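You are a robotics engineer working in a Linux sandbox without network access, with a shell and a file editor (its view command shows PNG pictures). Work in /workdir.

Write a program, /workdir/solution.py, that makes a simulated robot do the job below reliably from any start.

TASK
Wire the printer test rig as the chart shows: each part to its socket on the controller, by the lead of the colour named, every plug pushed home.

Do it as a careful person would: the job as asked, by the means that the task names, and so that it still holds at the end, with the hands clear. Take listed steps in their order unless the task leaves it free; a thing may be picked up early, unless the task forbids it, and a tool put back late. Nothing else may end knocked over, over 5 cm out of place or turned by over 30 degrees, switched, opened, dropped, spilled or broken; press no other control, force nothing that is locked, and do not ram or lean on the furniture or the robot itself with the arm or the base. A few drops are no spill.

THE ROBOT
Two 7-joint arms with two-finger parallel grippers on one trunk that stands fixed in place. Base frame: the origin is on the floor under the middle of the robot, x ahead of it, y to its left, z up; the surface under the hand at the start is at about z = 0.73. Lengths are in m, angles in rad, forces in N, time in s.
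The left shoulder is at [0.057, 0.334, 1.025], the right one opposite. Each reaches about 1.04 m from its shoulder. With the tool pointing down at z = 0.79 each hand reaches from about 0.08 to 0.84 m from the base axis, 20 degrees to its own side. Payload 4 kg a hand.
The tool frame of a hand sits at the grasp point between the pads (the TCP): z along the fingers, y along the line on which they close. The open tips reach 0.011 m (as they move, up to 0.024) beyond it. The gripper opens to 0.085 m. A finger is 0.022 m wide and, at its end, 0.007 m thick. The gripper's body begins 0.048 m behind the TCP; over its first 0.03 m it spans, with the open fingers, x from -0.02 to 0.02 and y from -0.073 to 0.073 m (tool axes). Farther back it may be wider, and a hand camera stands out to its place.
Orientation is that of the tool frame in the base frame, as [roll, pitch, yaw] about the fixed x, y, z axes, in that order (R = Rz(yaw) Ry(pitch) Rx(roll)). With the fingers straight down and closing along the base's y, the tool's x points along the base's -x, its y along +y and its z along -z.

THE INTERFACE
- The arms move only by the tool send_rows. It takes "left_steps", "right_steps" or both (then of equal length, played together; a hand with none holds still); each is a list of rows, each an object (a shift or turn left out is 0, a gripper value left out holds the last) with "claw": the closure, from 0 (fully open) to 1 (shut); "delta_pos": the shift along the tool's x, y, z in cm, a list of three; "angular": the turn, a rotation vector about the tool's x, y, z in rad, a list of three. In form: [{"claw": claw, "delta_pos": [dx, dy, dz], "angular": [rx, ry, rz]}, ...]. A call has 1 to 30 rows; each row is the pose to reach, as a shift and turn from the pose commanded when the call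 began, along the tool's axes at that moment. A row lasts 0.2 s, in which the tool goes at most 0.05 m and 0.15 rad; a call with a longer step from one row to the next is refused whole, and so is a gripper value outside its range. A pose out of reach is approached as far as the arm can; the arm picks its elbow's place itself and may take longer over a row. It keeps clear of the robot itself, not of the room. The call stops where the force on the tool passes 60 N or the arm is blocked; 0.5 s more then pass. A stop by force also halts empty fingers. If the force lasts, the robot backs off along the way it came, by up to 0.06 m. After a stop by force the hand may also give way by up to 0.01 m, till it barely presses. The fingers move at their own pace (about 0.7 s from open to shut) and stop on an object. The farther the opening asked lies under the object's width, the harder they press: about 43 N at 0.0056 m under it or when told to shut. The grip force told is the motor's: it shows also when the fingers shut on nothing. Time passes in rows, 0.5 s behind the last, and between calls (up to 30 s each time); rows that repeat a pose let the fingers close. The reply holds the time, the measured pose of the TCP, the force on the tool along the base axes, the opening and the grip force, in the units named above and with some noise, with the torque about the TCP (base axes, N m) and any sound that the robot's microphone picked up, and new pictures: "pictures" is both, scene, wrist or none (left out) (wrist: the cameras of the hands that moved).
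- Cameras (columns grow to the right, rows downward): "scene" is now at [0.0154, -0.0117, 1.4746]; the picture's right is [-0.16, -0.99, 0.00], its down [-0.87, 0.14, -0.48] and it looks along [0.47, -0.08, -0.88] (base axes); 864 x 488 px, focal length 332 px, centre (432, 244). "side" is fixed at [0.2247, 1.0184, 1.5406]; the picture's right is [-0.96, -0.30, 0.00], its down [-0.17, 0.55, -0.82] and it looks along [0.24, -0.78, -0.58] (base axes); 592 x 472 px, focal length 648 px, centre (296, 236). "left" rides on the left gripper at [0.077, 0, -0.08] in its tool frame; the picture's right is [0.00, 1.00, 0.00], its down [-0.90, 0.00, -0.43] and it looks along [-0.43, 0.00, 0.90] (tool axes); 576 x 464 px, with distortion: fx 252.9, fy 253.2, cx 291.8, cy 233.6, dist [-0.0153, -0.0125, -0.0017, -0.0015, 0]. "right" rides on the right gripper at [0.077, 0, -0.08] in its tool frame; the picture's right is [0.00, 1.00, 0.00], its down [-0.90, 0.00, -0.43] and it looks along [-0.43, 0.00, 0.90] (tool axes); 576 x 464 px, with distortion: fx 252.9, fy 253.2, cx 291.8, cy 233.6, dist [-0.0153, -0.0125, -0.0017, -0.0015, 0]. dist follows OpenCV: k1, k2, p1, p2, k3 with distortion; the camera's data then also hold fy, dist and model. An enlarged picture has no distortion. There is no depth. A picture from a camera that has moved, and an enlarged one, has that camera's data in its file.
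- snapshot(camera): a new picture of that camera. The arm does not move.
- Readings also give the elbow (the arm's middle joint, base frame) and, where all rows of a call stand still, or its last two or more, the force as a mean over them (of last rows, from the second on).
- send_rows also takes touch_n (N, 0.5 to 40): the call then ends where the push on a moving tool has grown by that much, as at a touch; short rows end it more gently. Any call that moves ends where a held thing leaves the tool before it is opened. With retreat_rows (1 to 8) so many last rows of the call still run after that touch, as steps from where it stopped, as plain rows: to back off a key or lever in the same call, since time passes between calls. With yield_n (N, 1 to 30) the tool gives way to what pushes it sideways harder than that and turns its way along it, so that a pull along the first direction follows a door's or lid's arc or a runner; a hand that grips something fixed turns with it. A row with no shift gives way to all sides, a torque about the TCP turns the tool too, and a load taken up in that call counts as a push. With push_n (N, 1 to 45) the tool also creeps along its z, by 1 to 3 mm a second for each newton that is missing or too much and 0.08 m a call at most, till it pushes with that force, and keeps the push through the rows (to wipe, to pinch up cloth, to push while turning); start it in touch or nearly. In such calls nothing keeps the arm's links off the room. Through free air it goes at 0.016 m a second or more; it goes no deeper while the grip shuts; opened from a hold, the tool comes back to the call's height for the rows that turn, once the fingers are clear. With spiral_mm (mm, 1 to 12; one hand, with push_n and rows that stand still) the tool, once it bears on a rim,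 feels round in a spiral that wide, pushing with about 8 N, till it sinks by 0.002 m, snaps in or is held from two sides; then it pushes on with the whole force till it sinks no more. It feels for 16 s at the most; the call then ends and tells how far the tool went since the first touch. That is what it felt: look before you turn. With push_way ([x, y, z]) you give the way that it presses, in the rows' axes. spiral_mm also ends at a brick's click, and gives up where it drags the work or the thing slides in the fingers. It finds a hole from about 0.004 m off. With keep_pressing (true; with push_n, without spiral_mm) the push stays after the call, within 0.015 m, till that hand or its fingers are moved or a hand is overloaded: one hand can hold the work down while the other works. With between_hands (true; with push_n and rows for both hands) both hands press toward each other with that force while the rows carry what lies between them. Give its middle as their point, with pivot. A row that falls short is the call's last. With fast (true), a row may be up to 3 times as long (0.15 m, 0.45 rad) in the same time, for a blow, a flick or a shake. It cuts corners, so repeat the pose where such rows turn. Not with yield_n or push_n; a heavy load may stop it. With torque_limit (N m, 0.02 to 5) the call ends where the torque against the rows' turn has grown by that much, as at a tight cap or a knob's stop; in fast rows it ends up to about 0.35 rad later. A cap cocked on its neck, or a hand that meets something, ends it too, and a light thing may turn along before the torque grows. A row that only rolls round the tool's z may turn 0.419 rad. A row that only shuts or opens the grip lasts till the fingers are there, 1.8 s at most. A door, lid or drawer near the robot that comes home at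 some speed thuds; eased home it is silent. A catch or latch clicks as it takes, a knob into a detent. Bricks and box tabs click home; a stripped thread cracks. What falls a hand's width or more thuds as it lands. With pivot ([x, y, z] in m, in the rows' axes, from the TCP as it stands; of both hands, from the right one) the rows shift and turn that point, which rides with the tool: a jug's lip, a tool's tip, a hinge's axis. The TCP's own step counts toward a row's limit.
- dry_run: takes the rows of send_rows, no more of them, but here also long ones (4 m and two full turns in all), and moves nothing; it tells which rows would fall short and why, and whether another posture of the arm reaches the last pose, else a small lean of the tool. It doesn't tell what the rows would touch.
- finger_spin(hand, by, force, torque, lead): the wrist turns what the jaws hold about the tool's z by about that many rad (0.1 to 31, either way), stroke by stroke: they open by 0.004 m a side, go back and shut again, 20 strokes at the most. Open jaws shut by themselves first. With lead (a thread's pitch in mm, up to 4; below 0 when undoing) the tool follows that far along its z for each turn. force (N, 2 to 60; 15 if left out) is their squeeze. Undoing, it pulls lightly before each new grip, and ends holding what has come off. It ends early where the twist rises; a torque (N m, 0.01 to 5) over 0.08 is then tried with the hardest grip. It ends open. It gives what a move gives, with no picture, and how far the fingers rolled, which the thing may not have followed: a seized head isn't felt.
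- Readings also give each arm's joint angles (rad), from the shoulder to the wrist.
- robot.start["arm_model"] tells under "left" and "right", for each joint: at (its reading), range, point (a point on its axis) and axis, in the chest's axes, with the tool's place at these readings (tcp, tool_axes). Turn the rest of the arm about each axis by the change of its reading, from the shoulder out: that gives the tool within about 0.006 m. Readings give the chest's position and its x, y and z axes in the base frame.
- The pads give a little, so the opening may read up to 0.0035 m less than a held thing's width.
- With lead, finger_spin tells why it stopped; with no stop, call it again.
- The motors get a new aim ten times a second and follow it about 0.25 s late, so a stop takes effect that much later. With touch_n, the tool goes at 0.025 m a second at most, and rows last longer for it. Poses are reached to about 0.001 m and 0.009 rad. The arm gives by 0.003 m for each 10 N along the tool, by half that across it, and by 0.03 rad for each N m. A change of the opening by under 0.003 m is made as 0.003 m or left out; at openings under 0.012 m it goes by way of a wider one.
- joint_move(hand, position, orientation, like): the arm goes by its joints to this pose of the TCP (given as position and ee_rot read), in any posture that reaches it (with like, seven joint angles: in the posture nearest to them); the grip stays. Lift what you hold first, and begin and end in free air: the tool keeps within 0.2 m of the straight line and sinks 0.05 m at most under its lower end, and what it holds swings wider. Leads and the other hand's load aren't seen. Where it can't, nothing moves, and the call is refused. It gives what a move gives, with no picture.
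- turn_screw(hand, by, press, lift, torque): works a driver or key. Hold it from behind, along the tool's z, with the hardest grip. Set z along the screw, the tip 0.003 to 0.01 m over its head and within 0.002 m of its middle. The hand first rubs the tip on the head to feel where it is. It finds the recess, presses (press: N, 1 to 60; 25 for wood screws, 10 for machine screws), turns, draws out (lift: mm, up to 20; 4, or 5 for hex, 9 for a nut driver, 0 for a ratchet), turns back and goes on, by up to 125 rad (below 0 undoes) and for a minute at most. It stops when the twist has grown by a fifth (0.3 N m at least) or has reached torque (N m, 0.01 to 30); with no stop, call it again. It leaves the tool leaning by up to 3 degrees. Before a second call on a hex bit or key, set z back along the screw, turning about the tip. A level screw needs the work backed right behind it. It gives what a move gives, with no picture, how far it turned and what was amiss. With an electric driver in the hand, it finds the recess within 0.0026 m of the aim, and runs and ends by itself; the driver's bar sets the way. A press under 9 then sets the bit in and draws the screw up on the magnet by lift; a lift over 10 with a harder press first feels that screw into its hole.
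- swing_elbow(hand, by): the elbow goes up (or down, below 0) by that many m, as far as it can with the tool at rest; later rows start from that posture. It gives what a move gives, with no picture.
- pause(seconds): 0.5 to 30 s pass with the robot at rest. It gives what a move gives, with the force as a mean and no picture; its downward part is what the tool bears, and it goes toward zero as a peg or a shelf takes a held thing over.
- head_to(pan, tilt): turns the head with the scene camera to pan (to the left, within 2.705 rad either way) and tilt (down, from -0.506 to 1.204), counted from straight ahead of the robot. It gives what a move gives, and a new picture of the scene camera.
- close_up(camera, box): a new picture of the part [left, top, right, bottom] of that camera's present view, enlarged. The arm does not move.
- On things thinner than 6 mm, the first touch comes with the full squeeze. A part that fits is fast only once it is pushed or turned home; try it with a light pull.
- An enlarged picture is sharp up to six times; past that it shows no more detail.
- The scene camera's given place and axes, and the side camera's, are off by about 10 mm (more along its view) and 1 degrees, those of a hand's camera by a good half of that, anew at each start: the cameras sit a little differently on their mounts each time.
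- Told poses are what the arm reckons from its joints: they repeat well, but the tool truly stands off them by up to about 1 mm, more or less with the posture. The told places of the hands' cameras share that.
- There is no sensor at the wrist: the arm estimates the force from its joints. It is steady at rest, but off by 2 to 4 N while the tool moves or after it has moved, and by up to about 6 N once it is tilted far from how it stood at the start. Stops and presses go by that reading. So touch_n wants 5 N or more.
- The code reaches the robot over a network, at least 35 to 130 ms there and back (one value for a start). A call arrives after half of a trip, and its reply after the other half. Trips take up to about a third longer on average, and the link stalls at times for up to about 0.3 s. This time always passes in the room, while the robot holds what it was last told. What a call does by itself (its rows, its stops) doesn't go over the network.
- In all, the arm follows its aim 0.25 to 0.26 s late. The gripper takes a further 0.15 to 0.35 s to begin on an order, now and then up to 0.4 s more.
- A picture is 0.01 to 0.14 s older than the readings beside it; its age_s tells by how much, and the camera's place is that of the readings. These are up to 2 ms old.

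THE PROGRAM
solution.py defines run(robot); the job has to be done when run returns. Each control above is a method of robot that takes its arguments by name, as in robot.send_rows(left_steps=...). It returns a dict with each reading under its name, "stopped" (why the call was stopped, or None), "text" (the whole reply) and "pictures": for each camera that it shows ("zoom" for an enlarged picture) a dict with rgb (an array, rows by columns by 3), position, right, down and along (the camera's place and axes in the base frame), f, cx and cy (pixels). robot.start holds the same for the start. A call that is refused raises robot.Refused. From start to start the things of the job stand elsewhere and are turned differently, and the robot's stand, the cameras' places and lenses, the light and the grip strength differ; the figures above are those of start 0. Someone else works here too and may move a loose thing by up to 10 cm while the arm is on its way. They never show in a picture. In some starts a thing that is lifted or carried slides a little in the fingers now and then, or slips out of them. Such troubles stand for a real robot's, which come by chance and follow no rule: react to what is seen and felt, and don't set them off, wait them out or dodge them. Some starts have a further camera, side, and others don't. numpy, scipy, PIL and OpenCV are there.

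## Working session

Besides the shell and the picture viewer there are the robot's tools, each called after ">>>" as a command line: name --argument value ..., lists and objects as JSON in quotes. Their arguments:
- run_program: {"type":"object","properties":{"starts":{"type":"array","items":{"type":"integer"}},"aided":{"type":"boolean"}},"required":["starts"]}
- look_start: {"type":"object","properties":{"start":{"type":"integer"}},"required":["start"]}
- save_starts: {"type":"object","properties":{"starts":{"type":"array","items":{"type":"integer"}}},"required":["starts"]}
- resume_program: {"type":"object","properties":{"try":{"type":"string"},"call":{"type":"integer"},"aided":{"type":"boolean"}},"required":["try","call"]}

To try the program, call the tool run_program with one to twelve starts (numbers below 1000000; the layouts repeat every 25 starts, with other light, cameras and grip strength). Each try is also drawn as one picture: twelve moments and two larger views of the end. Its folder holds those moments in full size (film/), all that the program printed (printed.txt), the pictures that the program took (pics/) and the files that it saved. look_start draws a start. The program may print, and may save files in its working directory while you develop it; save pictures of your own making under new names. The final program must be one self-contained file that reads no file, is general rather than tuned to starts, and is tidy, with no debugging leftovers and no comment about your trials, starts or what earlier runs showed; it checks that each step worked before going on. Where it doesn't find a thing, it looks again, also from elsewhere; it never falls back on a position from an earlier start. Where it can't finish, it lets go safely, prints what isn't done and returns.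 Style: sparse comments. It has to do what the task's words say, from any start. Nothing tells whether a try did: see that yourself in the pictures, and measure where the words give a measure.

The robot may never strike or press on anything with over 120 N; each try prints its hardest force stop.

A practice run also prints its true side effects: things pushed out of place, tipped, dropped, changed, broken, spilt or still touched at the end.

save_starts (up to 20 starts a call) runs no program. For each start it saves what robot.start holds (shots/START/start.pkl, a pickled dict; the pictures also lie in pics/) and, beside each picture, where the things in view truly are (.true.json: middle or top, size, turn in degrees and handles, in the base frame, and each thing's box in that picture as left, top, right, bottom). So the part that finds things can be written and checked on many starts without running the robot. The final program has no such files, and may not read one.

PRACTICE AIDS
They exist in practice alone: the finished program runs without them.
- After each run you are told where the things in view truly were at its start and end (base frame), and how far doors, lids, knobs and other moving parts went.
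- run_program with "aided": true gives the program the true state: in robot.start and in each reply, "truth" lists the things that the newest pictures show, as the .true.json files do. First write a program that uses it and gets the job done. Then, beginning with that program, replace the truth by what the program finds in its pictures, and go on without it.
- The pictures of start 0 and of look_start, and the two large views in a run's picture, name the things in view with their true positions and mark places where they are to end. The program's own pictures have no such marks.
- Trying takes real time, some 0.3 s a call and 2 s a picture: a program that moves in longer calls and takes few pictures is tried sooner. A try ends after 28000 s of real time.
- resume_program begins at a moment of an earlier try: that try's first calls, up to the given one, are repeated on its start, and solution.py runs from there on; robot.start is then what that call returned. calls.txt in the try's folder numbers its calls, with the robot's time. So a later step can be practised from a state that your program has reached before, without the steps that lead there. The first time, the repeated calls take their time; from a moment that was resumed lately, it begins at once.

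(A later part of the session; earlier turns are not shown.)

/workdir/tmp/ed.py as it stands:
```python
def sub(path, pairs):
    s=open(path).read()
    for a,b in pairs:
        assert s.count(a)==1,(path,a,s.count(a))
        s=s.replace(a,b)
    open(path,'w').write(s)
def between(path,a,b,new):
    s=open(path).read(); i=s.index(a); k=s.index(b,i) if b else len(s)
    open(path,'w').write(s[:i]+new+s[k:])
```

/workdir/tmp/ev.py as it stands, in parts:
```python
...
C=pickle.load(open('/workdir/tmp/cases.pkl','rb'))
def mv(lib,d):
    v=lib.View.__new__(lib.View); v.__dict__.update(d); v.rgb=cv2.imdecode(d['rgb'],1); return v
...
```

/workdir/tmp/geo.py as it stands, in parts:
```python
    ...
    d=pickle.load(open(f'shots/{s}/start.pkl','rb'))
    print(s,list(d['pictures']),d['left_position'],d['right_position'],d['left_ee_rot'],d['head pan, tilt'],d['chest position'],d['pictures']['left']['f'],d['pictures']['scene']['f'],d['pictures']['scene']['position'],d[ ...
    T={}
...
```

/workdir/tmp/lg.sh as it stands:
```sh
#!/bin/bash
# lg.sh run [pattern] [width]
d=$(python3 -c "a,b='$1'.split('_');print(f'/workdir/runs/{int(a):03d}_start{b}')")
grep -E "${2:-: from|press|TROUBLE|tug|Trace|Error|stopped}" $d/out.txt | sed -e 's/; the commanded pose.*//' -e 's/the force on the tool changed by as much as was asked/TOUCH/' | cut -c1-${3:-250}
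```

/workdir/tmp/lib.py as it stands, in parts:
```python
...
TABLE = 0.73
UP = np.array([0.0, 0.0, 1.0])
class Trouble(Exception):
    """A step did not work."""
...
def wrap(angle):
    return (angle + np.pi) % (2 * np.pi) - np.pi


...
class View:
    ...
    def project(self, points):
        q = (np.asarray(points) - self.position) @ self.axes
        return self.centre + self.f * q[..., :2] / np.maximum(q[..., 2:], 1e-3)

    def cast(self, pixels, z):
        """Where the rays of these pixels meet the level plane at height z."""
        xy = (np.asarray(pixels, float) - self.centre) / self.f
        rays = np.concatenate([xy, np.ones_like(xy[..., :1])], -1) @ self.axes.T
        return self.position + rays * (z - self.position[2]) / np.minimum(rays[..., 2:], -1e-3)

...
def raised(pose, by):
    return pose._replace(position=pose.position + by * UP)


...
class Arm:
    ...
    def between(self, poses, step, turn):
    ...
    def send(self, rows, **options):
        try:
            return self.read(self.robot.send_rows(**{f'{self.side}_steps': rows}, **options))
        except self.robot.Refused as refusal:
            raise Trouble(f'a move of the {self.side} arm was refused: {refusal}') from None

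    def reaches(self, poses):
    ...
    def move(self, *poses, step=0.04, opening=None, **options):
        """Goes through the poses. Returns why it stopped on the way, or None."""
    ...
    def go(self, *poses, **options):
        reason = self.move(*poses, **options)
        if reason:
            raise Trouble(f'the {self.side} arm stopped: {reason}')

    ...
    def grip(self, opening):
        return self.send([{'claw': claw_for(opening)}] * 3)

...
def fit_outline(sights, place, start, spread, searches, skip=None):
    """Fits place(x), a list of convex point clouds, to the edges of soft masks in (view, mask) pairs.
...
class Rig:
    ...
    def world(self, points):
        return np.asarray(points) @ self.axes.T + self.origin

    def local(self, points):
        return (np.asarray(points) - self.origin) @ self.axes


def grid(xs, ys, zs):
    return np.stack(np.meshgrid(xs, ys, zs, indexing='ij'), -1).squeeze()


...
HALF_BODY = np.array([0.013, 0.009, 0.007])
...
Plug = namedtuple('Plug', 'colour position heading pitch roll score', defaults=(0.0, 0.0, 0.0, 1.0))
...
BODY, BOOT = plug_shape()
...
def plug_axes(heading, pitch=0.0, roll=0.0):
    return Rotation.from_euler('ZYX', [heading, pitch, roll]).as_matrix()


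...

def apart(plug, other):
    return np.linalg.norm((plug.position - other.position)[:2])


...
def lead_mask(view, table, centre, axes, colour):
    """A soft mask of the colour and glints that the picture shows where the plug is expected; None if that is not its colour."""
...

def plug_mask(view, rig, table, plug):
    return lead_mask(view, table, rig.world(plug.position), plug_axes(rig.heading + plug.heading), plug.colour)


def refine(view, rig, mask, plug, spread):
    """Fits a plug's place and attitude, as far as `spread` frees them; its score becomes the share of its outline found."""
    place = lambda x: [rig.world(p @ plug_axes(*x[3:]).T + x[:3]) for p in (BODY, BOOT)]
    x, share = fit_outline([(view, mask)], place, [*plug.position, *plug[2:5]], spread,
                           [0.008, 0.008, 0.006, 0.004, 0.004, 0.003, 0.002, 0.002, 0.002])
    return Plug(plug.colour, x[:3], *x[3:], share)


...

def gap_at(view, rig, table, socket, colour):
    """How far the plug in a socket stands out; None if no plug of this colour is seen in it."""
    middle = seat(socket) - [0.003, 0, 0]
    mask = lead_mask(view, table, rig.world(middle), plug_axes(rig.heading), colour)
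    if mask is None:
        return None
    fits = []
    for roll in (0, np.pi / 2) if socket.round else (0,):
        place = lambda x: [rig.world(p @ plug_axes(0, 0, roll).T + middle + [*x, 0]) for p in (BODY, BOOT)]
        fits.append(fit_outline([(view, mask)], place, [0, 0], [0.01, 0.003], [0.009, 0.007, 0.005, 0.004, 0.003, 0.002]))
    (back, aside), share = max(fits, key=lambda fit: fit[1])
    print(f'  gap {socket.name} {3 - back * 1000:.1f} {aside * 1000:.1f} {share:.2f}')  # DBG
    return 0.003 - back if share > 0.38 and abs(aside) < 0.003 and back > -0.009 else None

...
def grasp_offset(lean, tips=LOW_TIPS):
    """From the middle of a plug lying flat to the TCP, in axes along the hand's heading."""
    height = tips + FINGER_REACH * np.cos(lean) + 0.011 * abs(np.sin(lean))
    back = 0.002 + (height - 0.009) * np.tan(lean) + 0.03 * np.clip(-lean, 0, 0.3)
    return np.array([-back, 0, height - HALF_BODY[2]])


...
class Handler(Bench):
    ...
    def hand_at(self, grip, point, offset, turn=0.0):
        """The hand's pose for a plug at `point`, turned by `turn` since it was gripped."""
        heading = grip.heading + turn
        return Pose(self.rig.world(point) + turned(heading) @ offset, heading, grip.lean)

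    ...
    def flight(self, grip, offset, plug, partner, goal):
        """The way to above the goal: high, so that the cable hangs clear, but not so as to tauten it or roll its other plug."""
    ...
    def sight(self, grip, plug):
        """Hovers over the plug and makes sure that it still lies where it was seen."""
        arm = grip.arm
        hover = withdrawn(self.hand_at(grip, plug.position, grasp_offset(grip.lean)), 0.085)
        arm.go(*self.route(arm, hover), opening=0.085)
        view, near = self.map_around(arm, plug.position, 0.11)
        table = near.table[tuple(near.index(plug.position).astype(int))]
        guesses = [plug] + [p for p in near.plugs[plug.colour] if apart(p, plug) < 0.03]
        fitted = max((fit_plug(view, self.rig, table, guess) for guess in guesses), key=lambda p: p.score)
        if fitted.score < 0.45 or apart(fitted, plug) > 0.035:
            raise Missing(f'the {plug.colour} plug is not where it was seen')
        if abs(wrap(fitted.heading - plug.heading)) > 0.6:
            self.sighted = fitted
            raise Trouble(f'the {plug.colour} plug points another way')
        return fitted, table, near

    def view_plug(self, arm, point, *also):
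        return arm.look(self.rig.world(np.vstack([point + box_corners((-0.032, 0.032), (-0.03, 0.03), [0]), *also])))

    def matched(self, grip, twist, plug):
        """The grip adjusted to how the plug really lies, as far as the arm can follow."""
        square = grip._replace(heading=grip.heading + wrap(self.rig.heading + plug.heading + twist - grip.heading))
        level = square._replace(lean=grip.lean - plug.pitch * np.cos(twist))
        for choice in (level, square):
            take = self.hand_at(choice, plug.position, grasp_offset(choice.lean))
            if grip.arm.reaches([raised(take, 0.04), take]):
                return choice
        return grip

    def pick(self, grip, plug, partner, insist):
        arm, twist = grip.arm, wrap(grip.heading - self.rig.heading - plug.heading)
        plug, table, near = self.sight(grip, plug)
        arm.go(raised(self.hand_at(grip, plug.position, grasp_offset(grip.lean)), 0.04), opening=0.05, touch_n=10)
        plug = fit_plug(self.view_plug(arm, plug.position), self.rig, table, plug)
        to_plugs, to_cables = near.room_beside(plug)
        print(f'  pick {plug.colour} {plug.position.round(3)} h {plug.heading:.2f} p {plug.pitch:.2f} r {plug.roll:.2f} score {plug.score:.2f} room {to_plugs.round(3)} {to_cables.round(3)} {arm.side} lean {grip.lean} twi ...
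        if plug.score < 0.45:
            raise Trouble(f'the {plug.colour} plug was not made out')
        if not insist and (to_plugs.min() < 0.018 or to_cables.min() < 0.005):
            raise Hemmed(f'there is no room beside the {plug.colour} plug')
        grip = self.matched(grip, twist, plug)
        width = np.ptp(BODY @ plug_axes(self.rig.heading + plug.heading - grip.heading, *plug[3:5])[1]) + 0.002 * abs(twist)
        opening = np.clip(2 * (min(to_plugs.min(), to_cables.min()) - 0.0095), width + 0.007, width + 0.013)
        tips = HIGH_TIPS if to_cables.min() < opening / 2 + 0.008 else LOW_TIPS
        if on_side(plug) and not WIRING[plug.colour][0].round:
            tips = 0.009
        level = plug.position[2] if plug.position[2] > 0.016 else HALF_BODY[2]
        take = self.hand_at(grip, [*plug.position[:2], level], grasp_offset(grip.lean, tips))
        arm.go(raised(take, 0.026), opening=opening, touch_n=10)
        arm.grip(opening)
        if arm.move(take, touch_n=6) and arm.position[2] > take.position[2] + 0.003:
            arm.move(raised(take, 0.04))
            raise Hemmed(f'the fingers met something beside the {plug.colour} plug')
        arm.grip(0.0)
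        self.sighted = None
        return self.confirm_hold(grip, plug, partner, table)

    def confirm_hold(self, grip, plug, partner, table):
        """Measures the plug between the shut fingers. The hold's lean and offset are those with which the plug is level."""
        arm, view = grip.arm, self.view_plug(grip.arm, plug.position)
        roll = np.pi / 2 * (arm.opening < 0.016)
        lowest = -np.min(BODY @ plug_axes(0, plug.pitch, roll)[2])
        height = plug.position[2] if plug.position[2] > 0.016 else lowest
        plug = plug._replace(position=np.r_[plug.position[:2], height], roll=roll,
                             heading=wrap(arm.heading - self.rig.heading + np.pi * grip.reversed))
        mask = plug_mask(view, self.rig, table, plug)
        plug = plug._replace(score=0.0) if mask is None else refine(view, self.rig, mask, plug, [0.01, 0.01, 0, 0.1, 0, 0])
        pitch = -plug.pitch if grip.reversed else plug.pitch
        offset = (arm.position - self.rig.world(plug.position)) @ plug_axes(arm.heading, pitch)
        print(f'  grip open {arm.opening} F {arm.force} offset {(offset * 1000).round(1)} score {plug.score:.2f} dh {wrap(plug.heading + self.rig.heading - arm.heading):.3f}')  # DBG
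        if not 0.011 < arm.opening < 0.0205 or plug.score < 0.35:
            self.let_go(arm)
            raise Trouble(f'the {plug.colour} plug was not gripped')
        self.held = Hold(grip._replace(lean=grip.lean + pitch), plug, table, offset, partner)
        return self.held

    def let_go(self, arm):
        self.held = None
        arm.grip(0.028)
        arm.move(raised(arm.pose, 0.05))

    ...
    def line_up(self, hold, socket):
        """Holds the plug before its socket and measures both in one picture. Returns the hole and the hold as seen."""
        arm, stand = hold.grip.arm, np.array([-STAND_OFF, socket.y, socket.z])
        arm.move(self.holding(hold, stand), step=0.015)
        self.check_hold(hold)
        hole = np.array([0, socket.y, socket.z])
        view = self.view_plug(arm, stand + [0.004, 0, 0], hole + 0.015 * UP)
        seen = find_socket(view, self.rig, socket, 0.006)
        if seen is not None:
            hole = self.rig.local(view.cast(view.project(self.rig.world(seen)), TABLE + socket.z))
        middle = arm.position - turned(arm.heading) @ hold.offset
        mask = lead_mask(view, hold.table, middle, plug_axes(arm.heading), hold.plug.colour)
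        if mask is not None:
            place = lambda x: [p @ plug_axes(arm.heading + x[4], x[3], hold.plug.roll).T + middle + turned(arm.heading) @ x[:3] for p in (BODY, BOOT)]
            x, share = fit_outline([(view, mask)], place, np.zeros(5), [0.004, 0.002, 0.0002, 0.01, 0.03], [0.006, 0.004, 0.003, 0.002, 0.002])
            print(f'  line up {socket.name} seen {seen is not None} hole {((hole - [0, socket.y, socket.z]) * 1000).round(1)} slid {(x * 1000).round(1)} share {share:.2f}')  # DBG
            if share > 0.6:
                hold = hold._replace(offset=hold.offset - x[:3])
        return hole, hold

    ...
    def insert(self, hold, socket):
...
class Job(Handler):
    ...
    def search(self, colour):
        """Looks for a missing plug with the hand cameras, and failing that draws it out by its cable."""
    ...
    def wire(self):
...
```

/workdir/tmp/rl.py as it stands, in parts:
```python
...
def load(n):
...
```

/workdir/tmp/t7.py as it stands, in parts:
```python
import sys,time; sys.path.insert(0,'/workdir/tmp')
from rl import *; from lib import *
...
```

View /workdir/start0/pics/000_scene.png

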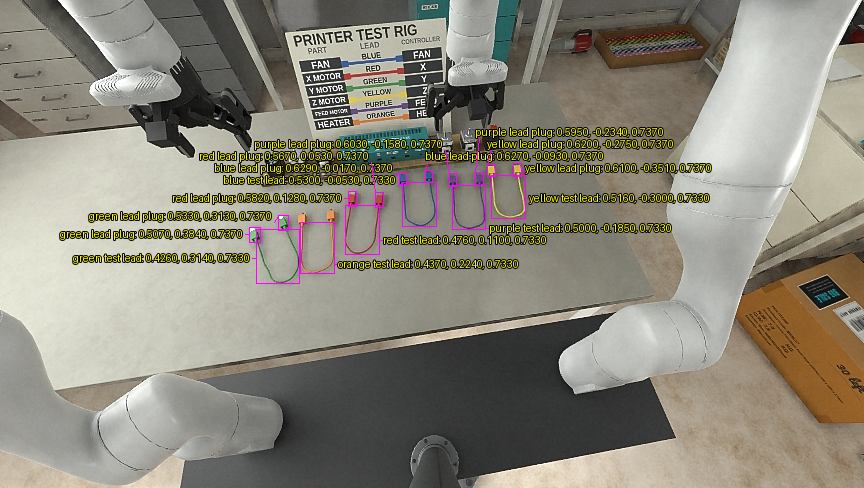

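```bash
cd /workdir; cat > tmp/x.py <<'EOF'
import sys; sys.path.insert(0,'/workdir/tmp')
from ed import *
between('src/p4_plugs.py','def refine(view, rig, mask, plug, spread):','def gap_at(','''def refine(sights, rig, plug, spread):
    """Fits a plug's place and attitude, as far as `spread` frees them; its score becomes the share of its outline found."""
    place = lambda x: [rig.world(p @ plug_axes(*x[3:]).T + x[:3]) for p in (BODY, BOOT)]
    x, share = fit_outline(sights, place, [*plug.position, *plug[2:5]], spread,
                           [0.008, 0.008, 0.006, 0.004, 0.004, 0.003, 0.002, 0.002, 0.002])
    return Plug(plug.colour, x[:3], *x[3:], share)


def fit_plug(views, rig, table, plug):
    """The pose of a loose plug: flat on the table if that explains its outline, else tilted or raised."""
    sights = plug_masks(views, rig, table, plug)
    if not sights:
        return plug._replace(score=0.0)
    view = sights[0][0]
    at_height = lambda p, z: p._replace(position=rig.local(view.cast(view.project(rig.world(p.position)), TABLE + z)))
    flats = [at_height(plug, z)._replace(pitch=0.0, roll=roll) for z, roll in ((HALF_BODY[2], 0), (HALF_BODY[1], np.pi / 2))]
    flat = max((refine(sights, rig, p, [0.01, 0.01, 0, 0.4, 0, 0]) for p in flats), key=lambda p: p.score)
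    if flat.score > 0.9:
        return flat
    starts = [at_height(flat, z)._replace(pitch=pitch, roll=roll) for (z, pitch), roll
              in itertools.product(((0.009, 0), (0.012, 0.3), (0.019, 0), (0.028, 0)), (0, 0.6, -0.6, np.pi / 2))]
    free = max((refine(sights, rig, p, [0.02, 0.02, 0.02, 0.4, 0.5, 0.6]) for p in starts), key=lambda p: p.score)
    if free.score < flat.score + 0.06 + 0.3 * max(0.9 - free.score, 0):
        return flat
    resting = free.position[2] - clearance(free)
    return at_height(free, resting) if clearance(free) < (0.0035 if len(sights) == 1 else 0) else free


''')
sub('src/p4_plugs.py',[('''def plug_mask(view, rig, table, plug):
    return lead_mask(view, table, rig.world(plug.position), plug_axes(rig.heading + plug.heading), plug.colour)
''','''def plug_masks(views, rig, table, plug):
    """(view, mask) pairs for the views that show this plug."""
    masks = [lead_mask(v, table, rig.world(plug.position), plug_axes(rig.heading + plug.heading), plug.colour) for v in views]
    return [(view, mask) for view, mask in zip(views, masks) if mask is not None]
'''),('''def apart(plug, other):''','''def clearance(plug):
    """How far the plug's body is off the table."""
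    return plug.position[2] + np.min(BODY @ plug_axes(*plug[2:5])[2])


def apart(plug, other):''')])
sub('src/p6_hand.py',[('fit_plug(view, self.rig, table, guess)','fit_plug([view], self.rig, table, guess)'),
('''        plug = fit_plug(self.view_plug(arm, plug.position), self.rig, table, plug)
''','''        plug = self.measure(arm, plug, table)
'''),
('''    def matched(self, grip, twist, plug):''','''    def measure(self, arm, plug, table):
        """Fits the plug under the hand; unless it plainly lies flat, with a second picture from the side."""
        view, above = self.view_plug(arm, plug.position), arm.pose
        plug = fit_plug([view], self.rig, table, plug)
        if plug.score > 0.85 and not plug.pitch:
            return plug
        for shift in sorted((0.06 * arm.axes[:, 1], -0.06 * arm.axes[:, 1]), key=lambda shift: shift @ self.rig.axes[:, 0]):
            aside = above._replace(position=above.position + shift + 0.03 * UP)
            if self.rig.local(aside.position)[0] < -0.03 and arm.reaches([aside]):
                print(f'  mono {plug.position.round(4)} h {plug.heading:.2f} p {plug.pitch:.2f} r {plug.roll:.2f} score {plug.score:.2f}')  # DBG
                arm.go(raised(above, 0.03), aside)
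                plug = fit_plug([view, self.view_plug(arm, plug.position)], self.rig, table, plug)
                arm.go(raised(above, 0.03))
                break
        return plug

    def matched(self, grip, twist, plug):'''),
('''        level = plug.position[2] if plug.position[2] > 0.016 else HALF_BODY[2]
        take = self.hand_at(grip, [*plug.position[:2], level], grasp_offset(grip.lean, tips))
''','''        take = self.hand_at(grip, [*plug.position[:2], HALF_BODY[2] + clearance(plug)], grasp_offset(grip.lean, tips))
'''),
('''        roll = np.pi / 2 * (arm.opening < 0.016)
        lowest = -np.min(BODY @ plug_axes(0, plug.pitch, roll)[2])
        height = plug.position[2] if plug.position[2] > 0.016 else lowest
        plug = plug._replace(position=np.r_[plug.position[:2], height], roll=roll,
                             heading=wrap(arm.heading - self.rig.heading + np.pi * grip.reversed))
        mask = plug_mask(view, self.rig, table, plug)
        plug = plug._replace(score=0.0) if mask is None else refine(view, self.rig, mask, plug, [0.01, 0.01, 0, 0.1, 0, 0])
''','''        squared = plug._replace(heading=wrap(arm.heading - self.rig.heading + np.pi * grip.reversed), roll=np.pi / 2 * (arm.opening < 0.016))
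        plug = squared._replace(position=plug.position + (clearance(plug) - clearance(squared)) * UP, score=0.0)
        sights = plug_masks([view], self.rig, table, plug)
        if sights:
            plug = refine(sights, self.rig, plug, [0.01, 0.01, 0, 0.1, 0, 0])
'''),
("print(f'  pick {plug.colour} {plug.position.round(3)}","print(f'  pick {plug.colour} {plug.position.round(4)}"),
])
EOF
python3 tmp/x.py; grep -n "plug_mask\b\|fit_plug(\|refine(" src/*.py | cut -c1-140; bash tmp/build.sh; cd tmp; python3 -c "
from lib import *
print(clearance(Plug('red',np.array([0,0,0.007]))), clearance(Plug('red',np.array([0,0,0.009]),0,0,np.pi/2)))"
```

```text
src/p4_plugs.py:272:def refine(sights, rig, plug, spread):
src/p4_plugs.py:280:def fit_plug(views, rig, table, plug):
src/p4_plugs.py:288:    flat = max((refine(sights, rig, p, [0.01, 0.01, 0, 0.4, 0, 0]) for p in flats), key=lambda p: p.score)
src/p4_plugs.py:293:    free = max((refine(sights, rig, p, [0.02, 0.02, 0.02, 0.4, 0.5, 0.6]) for p in starts), key=lambda p: p.score)
src/p6_hand.py:108:        fitted = max((fit_plug([view], self.rig, table, guess) for guess in guesses), key=lambda p: p.score)
src/p6_hand.py:122:        plug = fit_plug([view], self.rig, table, plug)
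src/p6_hand.py:130:                plug = fit_plug([view, self.view_plug(arm, plug.position)], self.rig, table, plug)
src/p6_hand.py:179:            plug = refine(sights, self.rig, plug, [0.01, 0.01, 0, 0.1, 0, 0])
0.0 -1.734723475976807e-18
```

```bash
cd /workdir; cat > tmp/x.py <<'EOF'
import sys; sys.path.insert(0,'/workdir/tmp')
from ed import *
sub('src/p4_plugs.py',[('''    view = sights[0][0]
    at_height = lambda p, z: p._replace(position=rig.local(view.cast(view.project(rig.world(p.position)), TABLE + z)))
''','''    at_height = lambda p, z: p._replace(position=seen_at(sights[0][0], rig, p.position, z))
''')])
sub('src/p3_rig.py',[('''def grid(xs, ys, zs):''','''def seen_at(view, rig, point, z):
    """The point at height z that the view shows at the same pixel as this one."""
    return rig.local(view.cast(view.project(rig.world(point)), TABLE + z))


def grid(xs, ys, zs):''')])
sub('src/p6_hand.py',[('''                plug = fit_plug([view, self.view_plug(arm, plug.position)], self.rig, table, plug)
''','''                guess = plug._replace(position=seen_at(view, self.rig, plug.position, 0.014))
                plug = fit_plug([view, self.view_plug(arm, guess.position)], self.rig, table, guess)
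'''),('''hole = self.rig.local(view.cast(view.project(self.rig.world(seen)), TABLE + socket.z))''','''hole = seen_at(view, self.rig, seen, socket.z)''')])
EOF
python3 tmp/x.py
cat > tmp/e5.py <<'EOF'


class Exp(Job):
    ncarry = nline = 0

    def carry(self, hold, goal):
        self.ncarry += 1
        arm = hold.grip.arm
        if self.ncarry in (5, 11, 17):
            arm.move(*self.flight(hold.grip, hold.offset, hold.plug, hold.partner, goal)[:3 + self.ncarry // 6], touch_n=10)
            print('INJECT drop in flight', hold.plug.colour, 'call', self.robot.n)
            self.let_go(arm); raise Trouble('injected')
        super().carry(hold, goal)

    def line_up(self, hold, socket):
        self.nline += 1
        out = super().line_up(hold, socket)
        if self.nline in (1, 4, 8, 13):
            print('INJECT drop at socket', socket.name, 'call', self.robot.n)
            self.let_go(hold.grip.arm); raise Trouble('injected')
        return out


def run(robot):
    Exp(robot).wire()
EOF
bash tmp/build.sh tmp/e5.py; cd tmp; cat > t30.py <<'EOF'
import sys; sys.path.insert(0,'/workdir/tmp')
from ev import *
import lib,time
r=list(C)[0]; c=C[r]; rig=lib.Rig(*c['rig'])
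for i,p,v0,v1,table in c['picks'][:6]:
    a=lib.fit_plug([mv(lib,v0)],rig,table,lib.Plug(*p)); b=lib.fit_plug([mv(lib,v1)],rig,table,a); t=time.time()
    g=b._replace(position=lib.seen_at(mv(lib,v1),rig,b.position,0.014))
    s=lib.fit_plug([mv(lib,v1),mv(lib,v0)],rig,table,g)
    print(r,i,p[0],b.position.round(4),round(b.score,2),s.position.round(4),np.round(s[2:],2),round(time.time()-t,1))
EOF
python3 t30.py
```

```text
19_1 46 orange [-0.0739  0.1732  0.007 ] 0.94 [-0.0738  0.1729  0.007 ] [-0.07  0.    0.    0.82] 0.3
19_1 79 red [-0.093   0.0454  0.007 ] 0.95 [-0.0928  0.0455  0.007 ] [0.63 0.   0.   0.92] 0.1
19_1 118 red [-0.1366  0.1079  0.007 ] 0.94 [-0.1364  0.1078  0.007 ] [0.79 0.   0.   0.89] 0.3
19_1 154 green [-0.14    0.2892  0.007 ] 0.94 [-0.14    0.2891  0.007 ] [-0.61  0.    0.    0.85] 0.3
19_1 191 green [-0.0826  0.3332  0.007 ] 0.95 [-0.0826  0.3331  0.007 ] [0.56 0.   0.   0.91] 0.1
19_1 228 orange [-0.1649  0.2527  0.007 ] 0.9 [-0.1648  0.2525  0.007 ] [-0.32  0.    0.    0.84] 0.3
```

>>> run_program --starts '[25,52,59,83]'

```text
start 25: the program ran to its end; ended at 1299 s after 834 calls; force stops 0; side effects: none; picture: runs/022_start25/film.png
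truly, at the start (base frame, m): blue test lead middle [0.53, -0.053, 0.733]; blue lead plug middle [0.629, -0.017, 0.737], turned -91.0 degrees; blue lead plug middle [0.627, -0.093, 0.737], turned -91.0 degrees; red test lead middle [0.476, 0.11, 0.733]; red lead plug middle [0.582, 0.128, 0.737], turned -101.0 degrees; red lead plug middle [0.567, 0.053, 0.737], turned -101.0 degrees; green test lead middle [0.426, 0.314, 0.733]; green lead plug middle [0.506, 0.385, 0.737], turned -70.0 degrees; green lead plug middle [0.533, 0.313, 0.737], turned -70.0 degrees; yellow test lead middle [0.516, -0.3, 0.733]; yellow lead plug middle [0.62, -0.275, 0.737], turned -97.0 degrees; yellow lead plug middle [0.611, -0.35, 0.737], turned -97.0 degrees; purple test lead middle [0.5, -0.184, 0.733]; purple lead plug middle [0.603, -0.158, 0.737], turned -97.0 degrees; purple lead plug middle [0.595, -0.233, 0.737], turned -97.0 degrees; orange test lead middle [0.437, 0.224, 0.733]
truly, at the end (base frame, m): blue test lead middle [0.613, 0.24, 0.755]; blue lead plug middle [0.677, 0.121, 0.762], turned -92.0 degrees; blue lead plug middle [0.677, 0.335, 0.758], turned -89.0 degrees; red test lead middle [0.598, 0.153, 0.744]; red lead plug middle [0.679, 0.265, 0.762], turned -89.0 degrees; red lead plug middle [0.678, 0.041, 0.762], turned -92.0 degrees; green test lead middle [0.594, 0.131, 0.748]; green lead plug middle [0.679, 0.08, 0.762], turned -91.0 degrees; green lead plug middle [0.679, 0.195, 0.762], turned -89.0 degrees; yellow test lead middle [0.597, -0.097, 0.747]; yellow lead plug middle [0.679, -0.155, 0.762], turned -91.0 degrees; yellow lead plug middle [0.679, -0.04, 0.762], turned -90.0 degrees; purple test lead middle [0.6, -0.113, 0.744]; purple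 lead plug middle [0.679, 0.0, 0.762], turned -89.0 degrees; purple lead plug middle [0.679, -0.225, 0.762], turned -90.0 degrees; orange test lead middle [0.601, -0.188, 0.755]
seated 12 proud 0 setbacks 9 steps 29

start 52: the program ran to its end; ended at 1592 s after 1030 calls; force stops 0; side effects: none; picture: runs/022_start52/film.png
truly, at the start (base frame, m): blue test lead middle [0.778, 0.159, 0.733]; blue lead plug middle [0.691, 0.1, 0.737], turned 103.0 degrees; blue lead plug middle [0.674, 0.174, 0.737], turned 103.0 degrees; red test lead middle [0.776, 0.008, 0.733]; red lead plug middle [0.673, -0.02, 0.737], turned 85.0 degrees; red lead plug middle [0.68, 0.055, 0.737], turned 85.0 degrees; green test lead middle [0.792, -0.27, 0.733]; green lead plug middle [0.694, -0.321, 0.737], turned 99.0 degrees; green lead plug middle [0.691, -0.233, 0.737], turned 91.0 degrees; yellow test lead middle [0.803, 0.41, 0.733]; yellow lead plug middle [0.704, 0.371, 0.737], turned 91.0 degrees; yellow lead plug middle [0.703, 0.447, 0.737], turned 91.0 degrees; purple test lead middle [0.758, 0.291, 0.733]; purple lead plug middle [0.657, 0.258, 0.737], turned 87.0 degrees; purple lead plug middle [0.66, 0.334, 0.737], turned 88.0 degrees; orange test lead middle [0.752, -0.152, 0.733]
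truly, at the end (base frame, m): blue test lead middle [0.641, -0.129, 0.757]; blue lead plug middle [0.572, -0.02, 0.762], turned 89.0 degrees; blue lead plug middle [0.573, -0.235, 0.757], turned 90.0 degrees; red test lead middle [0.641, -0.06, 0.749]; red lead plug middle [0.571, -0.165, 0.762], turned 91.0 degrees; red lead plug middle [0.571, 0.06, 0.762], turned 88.0 degrees; green test lead middle [0.654, -0.035, 0.757]; green lead plug middle [0.571, 0.02, 0.762], turned 90.0 degrees; green lead plug middle [0.571, -0.095, 0.762], turned 91.0 degrees; yellow test lead middle [0.653, 0.198, 0.747]; yellow lead plug middle [0.571, 0.255, 0.762], turned 89.0 degrees; yellow lead plug middle [0.571, 0.14, 0.762], turned 91.0 degrees; purple test lead middle [0.651, 0.213, 0.744]; purple lead plug middle [0.571, 0.1, 0.762], turned 90.0 degrees; purple lead plug middle [0.571, 0.325, 0.762], turned 89.0 degrees; orange test lead middle [0.649, 0.288, 0.756]
seated 12 proud 0 setbacks 16 steps 39

start 59: the program ran to its end; ended at 1468 s after 926 calls; force stops 0; side effects: none; picture: runs/022_start59/film.png
truly, at the start (base frame, m): blue test lead middle [0.803, 0.085, 0.733]; blue lead plug middle [0.702, 0.058, 0.737], turned 84.0 degrees; blue lead plug middle [0.71, 0.134, 0.737], turned 84.0 degrees; red test lead middle [0.833, -0.017, 0.733]; red lead plug middle [0.74, -0.069, 0.737], turned 98.0 degrees; red lead plug middle [0.729, 0.006, 0.737], turned 98.0 degrees; green test lead middle [0.87, -0.275, 0.733]; green lead plug middle [0.771, -0.314, 0.737], turned 91.0 degrees; green lead plug middle [0.77, -0.238, 0.737], turned 91.0 degrees; yellow test lead middle [0.824, 0.367, 0.733]; yellow lead plug middle [0.731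, 0.33, 0.737], turned 90.0 degrees; yellow lead plug middle [0.717, 0.392, 0.737], turned 91.0 degrees; purple test lead middle [0.814, 0.262, 0.733]; purple lead plug middle [0.731, 0.193, 0.737], turned 110.0 degrees; purple lead plug middle [0.709, 0.264, 0.737], turned 110.0 degrees; orange test lead middle [0.816, -0.168, 0.733]
truly, at the end (base frame, m): blue test lead middle [0.698, -0.178, 0.756]; blue lead plug middle [0.623, -0.071, 0.762], turned 88.0 degrees; blue lead plug middle [0.622, -0.285, 0.758], turned 90.0 degrees; red test lead middle [0.701, -0.103, 0.745]; red lead plug middle [0.621, -0.215, 0.762], turned 90.0 degrees; red lead plug middle [0.621, 0.01, 0.762], turned 89.0 degrees; green test lead middle [0.705, -0.084, 0.748]; green lead plug middle [0.621, -0.03, 0.762], turned 90.0 degrees; green lead plug middle [0.621, -0.145, 0.762], turned 91.0 degrees; yellow test lead middle [0.696, 0.129, 0.75]; yellow lead plug middle [0.621, 0.205, 0.762], turned 89.0 degrees; yellow lead plug middle [0.621, 0.09, 0.762], turned 91.0 degrees; purple test lead middle [0.701, 0.163, 0.744]; purple lead plug middle [0.621, 0.05, 0.762], turned 91.0 degrees; purple lead plug middle [0.621, 0.274, 0.762], turned 88.0 degrees; orange test lead middle [0.699, 0.238, 0.755]
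seated 12 proud 0 setbacks 12 steps 33

start 83: the program ran to its end; ended at 1577 s after 993 calls; force stops 0; side effects: none; picture: runs/022_start83/film.png
truly, at the start (base frame, m): blue test lead middle [0.525, -0.141, 0.733]; blue lead plug middle [0.627, -0.114, 0.737], turned -96.0 degrees; blue lead plug middle [0.619, -0.19, 0.737], turned -96.0 degrees; red test lead middle [0.495, -0.017, 0.733]; red lead plug middle [0.599, 0.008, 0.737], turned -97.0 degrees; red lead plug middle [0.589, -0.067, 0.737], turned -97.0 degrees; green test lead middle [0.436, 0.297, 0.733]; green lead plug middle [0.542, 0.31, 0.737], turned -103.0 degrees; green lead plug middle [0.524, 0.237, 0.737], turned -103.0 degrees; yellow test lead middle [0.413, -0.366, 0.733]; yellow lead plug middle [0.52, -0.363, 0.737], turned -109.0 degrees; yellow lead plug middle [0.495, -0.435, 0.737], turned -109.0 degrees; purple test lead middle [0.44, -0.189, 0.734]; purple lead plug middle [0.538, -0.147, 0.737], turned -88.0 degrees; purple lead plug middle [0.541, -0.223, 0.737], turned -88.0 degrees; orange test lead middle [0.51, 0.082, 0.733]
truly, at the end (base frame, m): blue test lead middle [0.601, 0.124, 0.753]; blue lead plug middle [0.677, 0.02, 0.761], turned -91.0 degrees; blue lead plug middle [0.677, 0.235, 0.759], turned -90.0 degrees; red test lead middle [0.598, 0.052, 0.745]; red lead plug middle [0.679, 0.165, 0.762], turned -89.0 degrees; red lead plug middle [0.679, -0.06, 0.762], turned -91.0 degrees; green test lead middle [0.594, 0.033, 0.75]; green lead plug middle [0.679, -0.02, 0.762], turned -90.0 degrees; green lead plug middle [0.679, 0.095, 0.762], turned -89.0 degrees; yellow test lead middle [0.609, -0.168, 0.753]; yellow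 lead plug middle [0.679, -0.255, 0.762], turned -91.0 degrees; yellow lead plug middle [0.679, -0.14, 0.762], turned -89.0 degrees; purple test lead middle [0.609, -0.225, 0.748]; purple lead plug middle [0.679, -0.101, 0.762], turned -88.0 degrees; purple lead plug middle [0.678, -0.324, 0.762], turned -93.0 degrees; orange test lead middle [0.6, -0.291, 0.759]
seated 12 proud 0 setbacks 15 steps 39
```

```bash
cd /workdir; for r in 22_25 22_52 22_59 22_83; do echo == $r; tmp/lg.sh $r 'TROUBLE|INJECT|tug|Trace' 110 | grep -v 'TROUBLE injected' | sed -e 's/INJECT drop/I/' -e 's/TROUBLE/T/' | tr '\n' ';' | cut -c1-1700; echo; done; python3 tmp/st.py 22 | cut -c1-150
```

```text
== 22_25
I at socket controller X call 97;I in flight red call 155;I at socket Y motor call 209;I in flight blue call 340;T there is no room beside the blue plug call 354 ;  tug [-0.152  0.07   0.007] 3.0 [-0.05   0.004  0.   ] 0.002 [ 0.     -0.0002 -0.0007];  tug [-0.161  0.059  0.007] -2.65 [-0.048 -0.014  0.   ] 0.0032 [ 0.0006 -0.0005 -0.0001];I at socket fan call 405;I in flight yellow call 565;T there is no room beside the yellow plug call 580 ;  tug [-0.125 -0.209  0.007] -2.86 [-0.049 -0.008  0.   ] 0.002 [ 0.0002  0.0001 -0.0003];I at socket controller Z call 617;

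== 22_52
I at socket controller X call 77;I in flight green call 178;  tug [-0.158  0.231  0.007] -3.04 [-0.104 -0.006  0.   ] 0.0024 [-0.      0.0002 -0.0005];I at socket Y motor call 211;I in flight blue call 351;  tug [-0.134  0.06   0.007] -3.09 [-0.088 -0.003  0.   ] 0.0033 [ 0.0001  0.0002 -0.0004];I at socket fan call 439;  tug [-0.122  0.213  0.007] -2.45 [-0.073 -0.032  0.   ] 0.0 [-0.      0.0005  0.0021];T a cable was not gripped call 454 ;T there is no room beside the blue plug call 470 ;T the blue lead was held up on the way call 499 ;  tug [-0.134  0.185  0.007] -2.49 [-0.096 -0.039  0.   ] 0.0 [-0.0004  0.0011  0.0019];T a cable was not gripped call 512 ;T the fingers met something beside the blue plug call 530 ;T the fingers met something beside the blue plug call 547 ;T the blue plug is not where it was seen call 553 ;T the blue plug points another way call 567 ;T the fingers met something beside the blue plug call 584 ;I in flight purple call 644;I at socket controller Z call 775;

== 22_59
I at socket controller X call 97;I in flight red call 158;I at socket Y motor call 214;I in flight blue call 350;I at socket fan call 370;T the blue plug was not gripped call 392 ;T the blue plug was not gripped call 412 ;  tug [-0.087  0.285  0.007] -2.62 [-0.048 -0.015  0.   ] 0.0024 [ 0.     -0.0002 -0.0003];I in flight yellow call 589;T there is no room beside the yellow plug call 603 ;  tug [-0.138 -0.208  0.007] -2.59 [-0.047 -0.016  0.   ] 0.0024 [-0.0005 -0.0002 -0.0002];I at socket controller Z call 639;T no place was in reach for the orange plug call 776 ;T no place was in reach for the orange plug call 794 ;  tug [-0.14   0.004  0.007] -2.23 [-0.043 -0.026  0.   ] 0.0024 [ 0.0003  0.0006 -0.0002];

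== 22_83
I at socket controller X call 97;I in flight red call 156;I at socket controller FAN call 250;I in flight blue call 309;T the fingers met something beside the blue plug call 328 ;  tug [-0.08   0.093  0.007] -2.4 [-0.045 -0.021  0.   ] 0.0031 [-0.0003  0.0013  0.0019];I at socket controller FEED call 440;I in flight yellow call 534;T there is no room beside the yellow plug call 548 ;  tug [-0.126 -0.213  0.007] -2.8 [-0.049 -0.01   0.   ] 0.002 [-0.0001  0.0001 -0.0001];T there is no room beside the yellow plug call 573 ;  tug [-0.137 -0.224  0.007] -2.58 [-0.047 -0.016  0.   ] 0.002 [ 0.     -0.0004 -0.0003];I at socket heater call 718;T the fingers met something beside the orange plug call 737 ;  tug [-0.072 -0.282  0.007] 2.29 [-0.044  0.024  0.   ] 0.0025 [0.0002 0.     0.0002];T the orange plug slipped out of the fingers call 774 ;T there is no room beside the orange plug call 786 ;T the orange lead was held up on the way call 811 ;T the orange plug is not where it was seen call 817 ;  tug [-0.139 -0.137  0.007] 2.74 [-0.107  0.026  0.   ] 0.0031 [ 0.0004  0.0005 -0.0004];

022_25 red z 0.013 p -0.15 r -0.01 s 0.91 | open 0.0179 offset [-4.   0.  20.9] score 0.74  slid -0.6 0.1 sh 0.84 T
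022_25 green z 0.0149 p -0.05 r -0.01 s 0.94 | open 0.0179 offset [-3.   0.1 20.4] score 0.83  slid -0.1 0.2 sh 0.85 T
022_25 blue z 0.0129 p 0.34 r -0.27 s 0.90 | TR
022_25 blue z 0.0094 p 0.07 r -0.14 s 0.92 | open 0.0189 offset [-3.8  1.2 22.4] score 0.64  slid -1.0 1.3 sh 0.77 TR
022_25 blue z 0.0108 p 0.36 r 0.01 s 0.93 | open 0.0179 offset [-9.1  0.3 15.8] score 0.65  slid -0.5 0.2 sh 0.77 T
022_25 yellow z 0.0137 p 0.31 r -0.26 s 0.93 | TR
022_25 yellow z 0.0124 p 0.29 r -0.16 s 0.88 | open 0.0179 offset [-16.1  -0.2  18.1] score 0.82  slid 0.6 0.0 sh 0.61 TR
022_25 yellow z 0.0087 p 0.11 r 0.02 s 0.88 | open 0.0179 offset [-3.8  0.4 18.8] score 0.78  slid -1.0 0.5 sh 0.76 T
022_52 red z 0.0131 p -0.13 r -0.01 s 0.93 | open 0.018 offset [-2.6  0.9 19.8] score 0.80  slid 0.2 0.3 sh 0.86 T
022_52 green z 0.0145 p -0.05 r 0.00 s 0.93 | open 0.018 offset [-1.8  0.3 19.8] score 0.87  slid 0.1 -0.3 sh 0.88 T
022_52 blue z 0.0119 p 0.07 r -0.95 s 0.83 | TR
022_52 blue z 0.0122 p 0.06 r -0.95 s 0.83 | open 0.0141 offset [-1.6 -0.1 21.6] score 0.64  TR
022_52 blue z 0.007 p 0.00 r 0.00 s 0.50 | TR
022_52 blue z 0.0102 p 0.25 r -0.01 s 0.75 | TR
022_52 blue z 0.0113 p 0.20 r -0.10 s 0.77 | TR
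022_52 blue z 0.0104 p 0.25 r -0.04 s 0.84 | open 0.018 offset [-10.6   0.1  20.4] score 0.72  slid -0.1 -0.8 sh 0.83 T
022_52 yellow z 0.0118 p 0.27 r -0.02 s 0.89 | open 0.018 offset [-10.1   1.   16.5] score 0.69  slid 1.1 0.4 sh 0.77 T
022_59 red z 0.015 p 0.03 r -0.03 s 0.94 | open 0.018 offset [-4.4 -0.9 19.4] score 0.87  slid -0.2 -0.4 sh 0.88 T
022_59 green z 0.014 p -0.07 r 0.00 s 0.94 | open 0.018 offset [-2.2 -0.3 19.2] score 0.86  slid -0.5 -0.0 sh 0.91 T
022_59 blue z 0.0116 p 0.02 r 0.99 s 0.93 | open 0.0211 offset [-4.4 -0.1 18.9] score 0.31  TR
022_59 blue z 0.0119 p 0.01 r 0.99 s 0.94 | open 0.0211 offset [-4.8 -0.1 19.7] score 0.33  TR
022_59 blue z 0.0112 p 0.30 r 0.00 s 0.94 | open 0.0185 offset [-6.8  0.5 22. ] score 0.62  slid 0.5 0.9 sh 0.81 T
022_59 yellow z 0.0119 p 0.25 r -0.08 s 0.91 | TR
022_59 yellow z 0.0107 p 0.17 r -0.02 s 0.91 | open 0.018 offset [-10.7  -0.6  21.4] score 0.64  slid -0.8 -0.2 sh 0.67 TR
022_59 yellow z 0.0103 p 0.15 r -0.00 s 0.92 | open 0.018 offset [-5.5 -1.  18. ] score 0.67  slid -0.5 -0.2 sh 0.77 T
022_59 orange z 0.0091 p 0.07 r -0.04 s 0.81 | open 0.018 offset [-4.9 -1.2 20.7] score 0.69  slid -0.4 -0.6 sh 0.86 T
022_83 red z 0.0135 p -0.15 r 0.02 s 0.93 | open 0.0179 offset [-3.8 -0.  20.5] score 0.78  slid 0.1 0.2 sh 0.80 T
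022_83 blue z 0.0148 p -0.03 r 0.05 s 0.95 | open 0.0179 offset [-3.9 -0.4 20.4] score 0.79  slid 1.3 -0.3 sh 0.76 T
022_83 blue z 0.0133 p 0.34 r -0.25 s 0.94 | TR
022_83 yellow z 0.0128 p 0.29 r -0.13 s 0.90 | TR
022_83 yellow z 0.01 p 0.21 r 0.06 s 0.85 | TR
022_83 yellow z 0.0087 p -0.02 r -0.04 s 0.91 | open 0.0179 offset [-2.  -0.6 19.4] score 0.81  slid 0.8 -0.1 sh 0.73 T
022_83 orange z 0.0125 p -0.05 r -0.74 s 0.87 | TR
022_83 orange z 0.0161 p 0.28 r 0.99 s 0.94 | open 0.014 offset [-9.4  0.  18.6] score 0.70  TR
022_83 orange z 0.0116 p 0.16 r 1.58 s 0.74 | TR
022_83 orange z 0.012 p 0.17 r 1.58 s 0.74 | open 0.014 offset [-7.9 -0.3 19.6] score 0.78  TR
022_83 orange z 0.009 p 0.00 r 1.57 s 0.90 | open 0.014 offset [-1.5 -0.4 17.8] score 0.79  slid 1.4 -0.5 sh 0.82 T
```

```bash
cd /workdir; grep -v '^   #' runs/022_start59/out.txt | grep -v '^ends\|Setback' | awk '/orange: from/{s=1} s' | tail -32 | cut -c1-170; grep '^   # 77[0-9]' runs/022_start59/out.txt | cut -c1-200
```

```text
  pick orange [-0.1103  0.0354  0.007 ] h 0.80 p 0.00 r 0.00 score 0.92 room [0.06 0.06] [0.06 0.06] left lean -0.3 twist -0.20
  grip open 0.018 F [1.   1.28 0.73] offset [-5.8 -0.8 22.1] score 0.71 dh -0.013
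TROUBLE no place was in reach for the orange plug call 794 
orange: from [-0.11   0.037] to heater cost 2.03 call 799 order o
  tug [-0.14   0.004  0.007] -2.23 [-0.043 -0.026  0.   ] 0.0024 [ 0.0003  0.0006 -0.0002]
orange: from [-0.154  0.015] to [-0.13  0.  ] cost 7.18 call 814 order o
  pick orange [-0.1542  0.0166  0.007 ] h 1.09 p 0.00 r 0.00 score 0.93 room [0.06 0.06] [0.06 0.06] right lean -0.45 twist 0.00
  grip open 0.018 F [ 2.49 -0.33 -0.15] offset [-1.5  0.5 21.7] score 0.61 dh -0.024
  lay [-0.13  0.  ]
  carried None [ 0.3 -0.4  0.6] 0.018
orange: from [-0.124  0.004] to heater cost 1.83 call 834 order o
  mono [-0.1228  0.0046  0.0088] h 0.65 p 0.17 r -0.00 score 0.95
  pick orange [-0.1228  0.0044  0.0091] h 0.65 p 0.07 r -0.04 score 0.81 room [0.06 0.06] [0.06 0.06] left lean -0.3 twist 0.00
  grip open 0.018 F [ 0.49 -1.19  0.14] offset [-4.9 -1.2 20.7] score 0.69 dh 0.007
  carried None [ 1.9  0.5 -0.1] 0.018
  line up heater seen True hole [-0.7 -0.2  0. ] slid [-0.4 -0.6 -0.  -0.1  1.4] share 0.86
  press True 1.0/1 1.9/3 2.9/4 4.3/6 4.9/8 5.0/10 5.7/11 9.6/9 [-9. -1. -2.] [11.6 -0.9  0.4] [ 0.  -0.1 -0.1] -0.025
  gap heater 0.1 0.1 0.82
  gap heater 0.0 0.1 0.82
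  gap feed motor 0.4 0.7 0.86
  gap Z motor -0.1 -0.1 0.85
  gap controller HEAT -0.4 -0.3 0.84
  gap controller Z 0.4 -0.4 0.85
  gap controller FEED -0.4 -0.7 0.91
  gap controller X -0.4 0.1 0.91
  gap controller Y -0.4 0.1 0.90
  gap controller FAN -0.3 0.3 0.89
  gap Y motor -0.2 -0.1 0.92
  gap X motor -0.2 0.1 0.92
  gap fan -1.2 0.4 0.87
All six leads are wired and every plug is home.
seated 12 proud 0 setbacks 12 steps 33
```

```bash
cd /workdir/tmp; python3 - <<'EOF'
from rl import *
L=load('22_59')
for i in list(range(779,795)):
    n,kw,d=L[i]
    t=d['text'] if isinstance(d,dict) else d
    if n=='dry_run': print(i,n,[ (k,len(v)) for k,v in kw.items()],t[:330].replace('\n',' | '))
    elif n=='send_rows': print(i,n,np.round(d['left_position'],3),np.round(d['left_joint angles'],2))
EOF
```

```text
781 dry_run [('left_steps', 14)] every row is in reach
782 send_rows [0.692 0.011 0.858] [ 0.59  1.05  0.02  0.77  0.28  1.22 -1.25]
783 send_rows [ 0.705 -0.018  0.84 ] [ 0.62  1.15  0.02  0.61  0.27  1.27 -1.26]
785 send_rows [ 0.728 -0.002  0.807] [ 0.58  1.24  0.02  0.53  0.26  1.27 -1.23]
787 dry_run [('left_steps', 2)] every row is in reach
788 send_rows [ 0.725 -0.004  0.785] [ 0.58  1.26  0.03  0.55  0.26  1.23 -1.25]
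789 send_rows [ 0.725 -0.004  0.784] [ 0.58  1.25  0.03  0.56  0.26  1.23 -1.25]
790 send_rows [ 0.726 -0.004  0.759] [ 0.59  1.28  0.04  0.58  0.26  1.18 -1.28]
791 send_rows [ 0.726 -0.004  0.759] [ 0.59  1.28  0.04  0.58  0.26  1.18 -1.28]
793 send_rows [ 0.726 -0.004  0.759] [ 0.59  1.28  0.04  0.58  0.26  1.18 -1.28]
794 send_rows [ 0.726 -0.003  0.809] [ 0.59  1.23  0.04  0.55  0.26  1.26 -1.25]
```

```bash
cd /workdir; for r in 22_25 22_52 22_59 22_83; do d=runs/022_start${r#*_}; grep -A1 '^  mono' $d/out.txt | grep -v '^--' | grep -v '^   #' | python3 -c "
import sys,re
o=[]
for l in sys.stdin:
    m=re.search(r'\[(.*?)\] h \S+ p (\S+) r (\S+) score (\S+)',l)
    if m: o.append(('M' if 'mono' in l else l.split()[1][0])+f'{float(m[1].split()[2])*1000:.0f},{m[2]},{m[3]},{m[4][2:]}'+(' >' if 'mono' in l else ' |'))
print(' '.join(o))"; done
```

```text
M15,-0.10,-0.04,95 > r13,-0.15,-0.01,91 | M14,-0.05,-0.01,95 > g15,-0.05,-0.01,94 | M12,0.34,-0.28,94 > b13,0.34,-0.27,90 | M9,0.08,-0.14,95 > b9,0.07,-0.14,92 | M10,0.35,0.01,95 > b11,0.36,0.01,93 | M12,0.32,-0.25,94 > y14,0.31,-0.26,93 | M11,0.28,-0.22,89 > y12,0.29,-0.16,88 | M9,0.15,0.00,95 > y9,0.11,0.02,88 |
M14,-0.09,-0.03,95 > r13,-0.13,-0.01,93 | M15,0.01,-0.01,95 > g14,-0.05,0.00,93 | M11,0.08,-0.96,86 > b12,0.07,-0.95,83 | M11,0.08,-0.96,86 > b12,0.06,-0.95,83 | M13,0.46,1.61,83 > M7,0.00,0.00,71 > M10,0.23,-0.07,81 > M7,0.00,0.00,71 > M14,0.32,-0.05,95 >
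M15,0.01,-0.01,95 > g14,-0.07,0.00,94 | M11,0.04,0.99,95 > b12,0.02,0.99,93 | M11,0.04,0.99,95 > b12,0.01,0.99,94 | M10,0.30,-0.00,95 > b11,0.30,0.00,94 | M11,0.28,-0.12,94 > y12,0.25,-0.08,91 | M9,0.22,-0.00,95 > y11,0.17,-0.02,91 | M9,0.21,-0.01,95 > y10,0.15,-0.00,92 | M9,0.17,-0.00,95 > o9,0.07,-0.04,81 |
M14,-0.09,-0.03,95 > r14,-0.15,0.02,93 | M15,0.02,0.03,95 > b15,-0.03,0.05,95 | M12,0.35,-0.24,95 > b13,0.34,-0.25,94 | M11,0.31,-0.16,93 > y13,0.29,-0.13,90 | M11,0.37,0.12,86 > y10,0.21,0.06,85 | M8,0.10,-0.03,95 > y9,-0.02,-0.04,91 | M15,-0.00,-0.76,94 > o12,-0.05,-0.74,87 | M13,0.26,0.99,94 > o16,0.28,0.99,94 | M9,0.00,1.57,71 > o12,0.16,1.58,74 | M9,0.00,1.57,71 > o12,0.17,1.58,74 |
```

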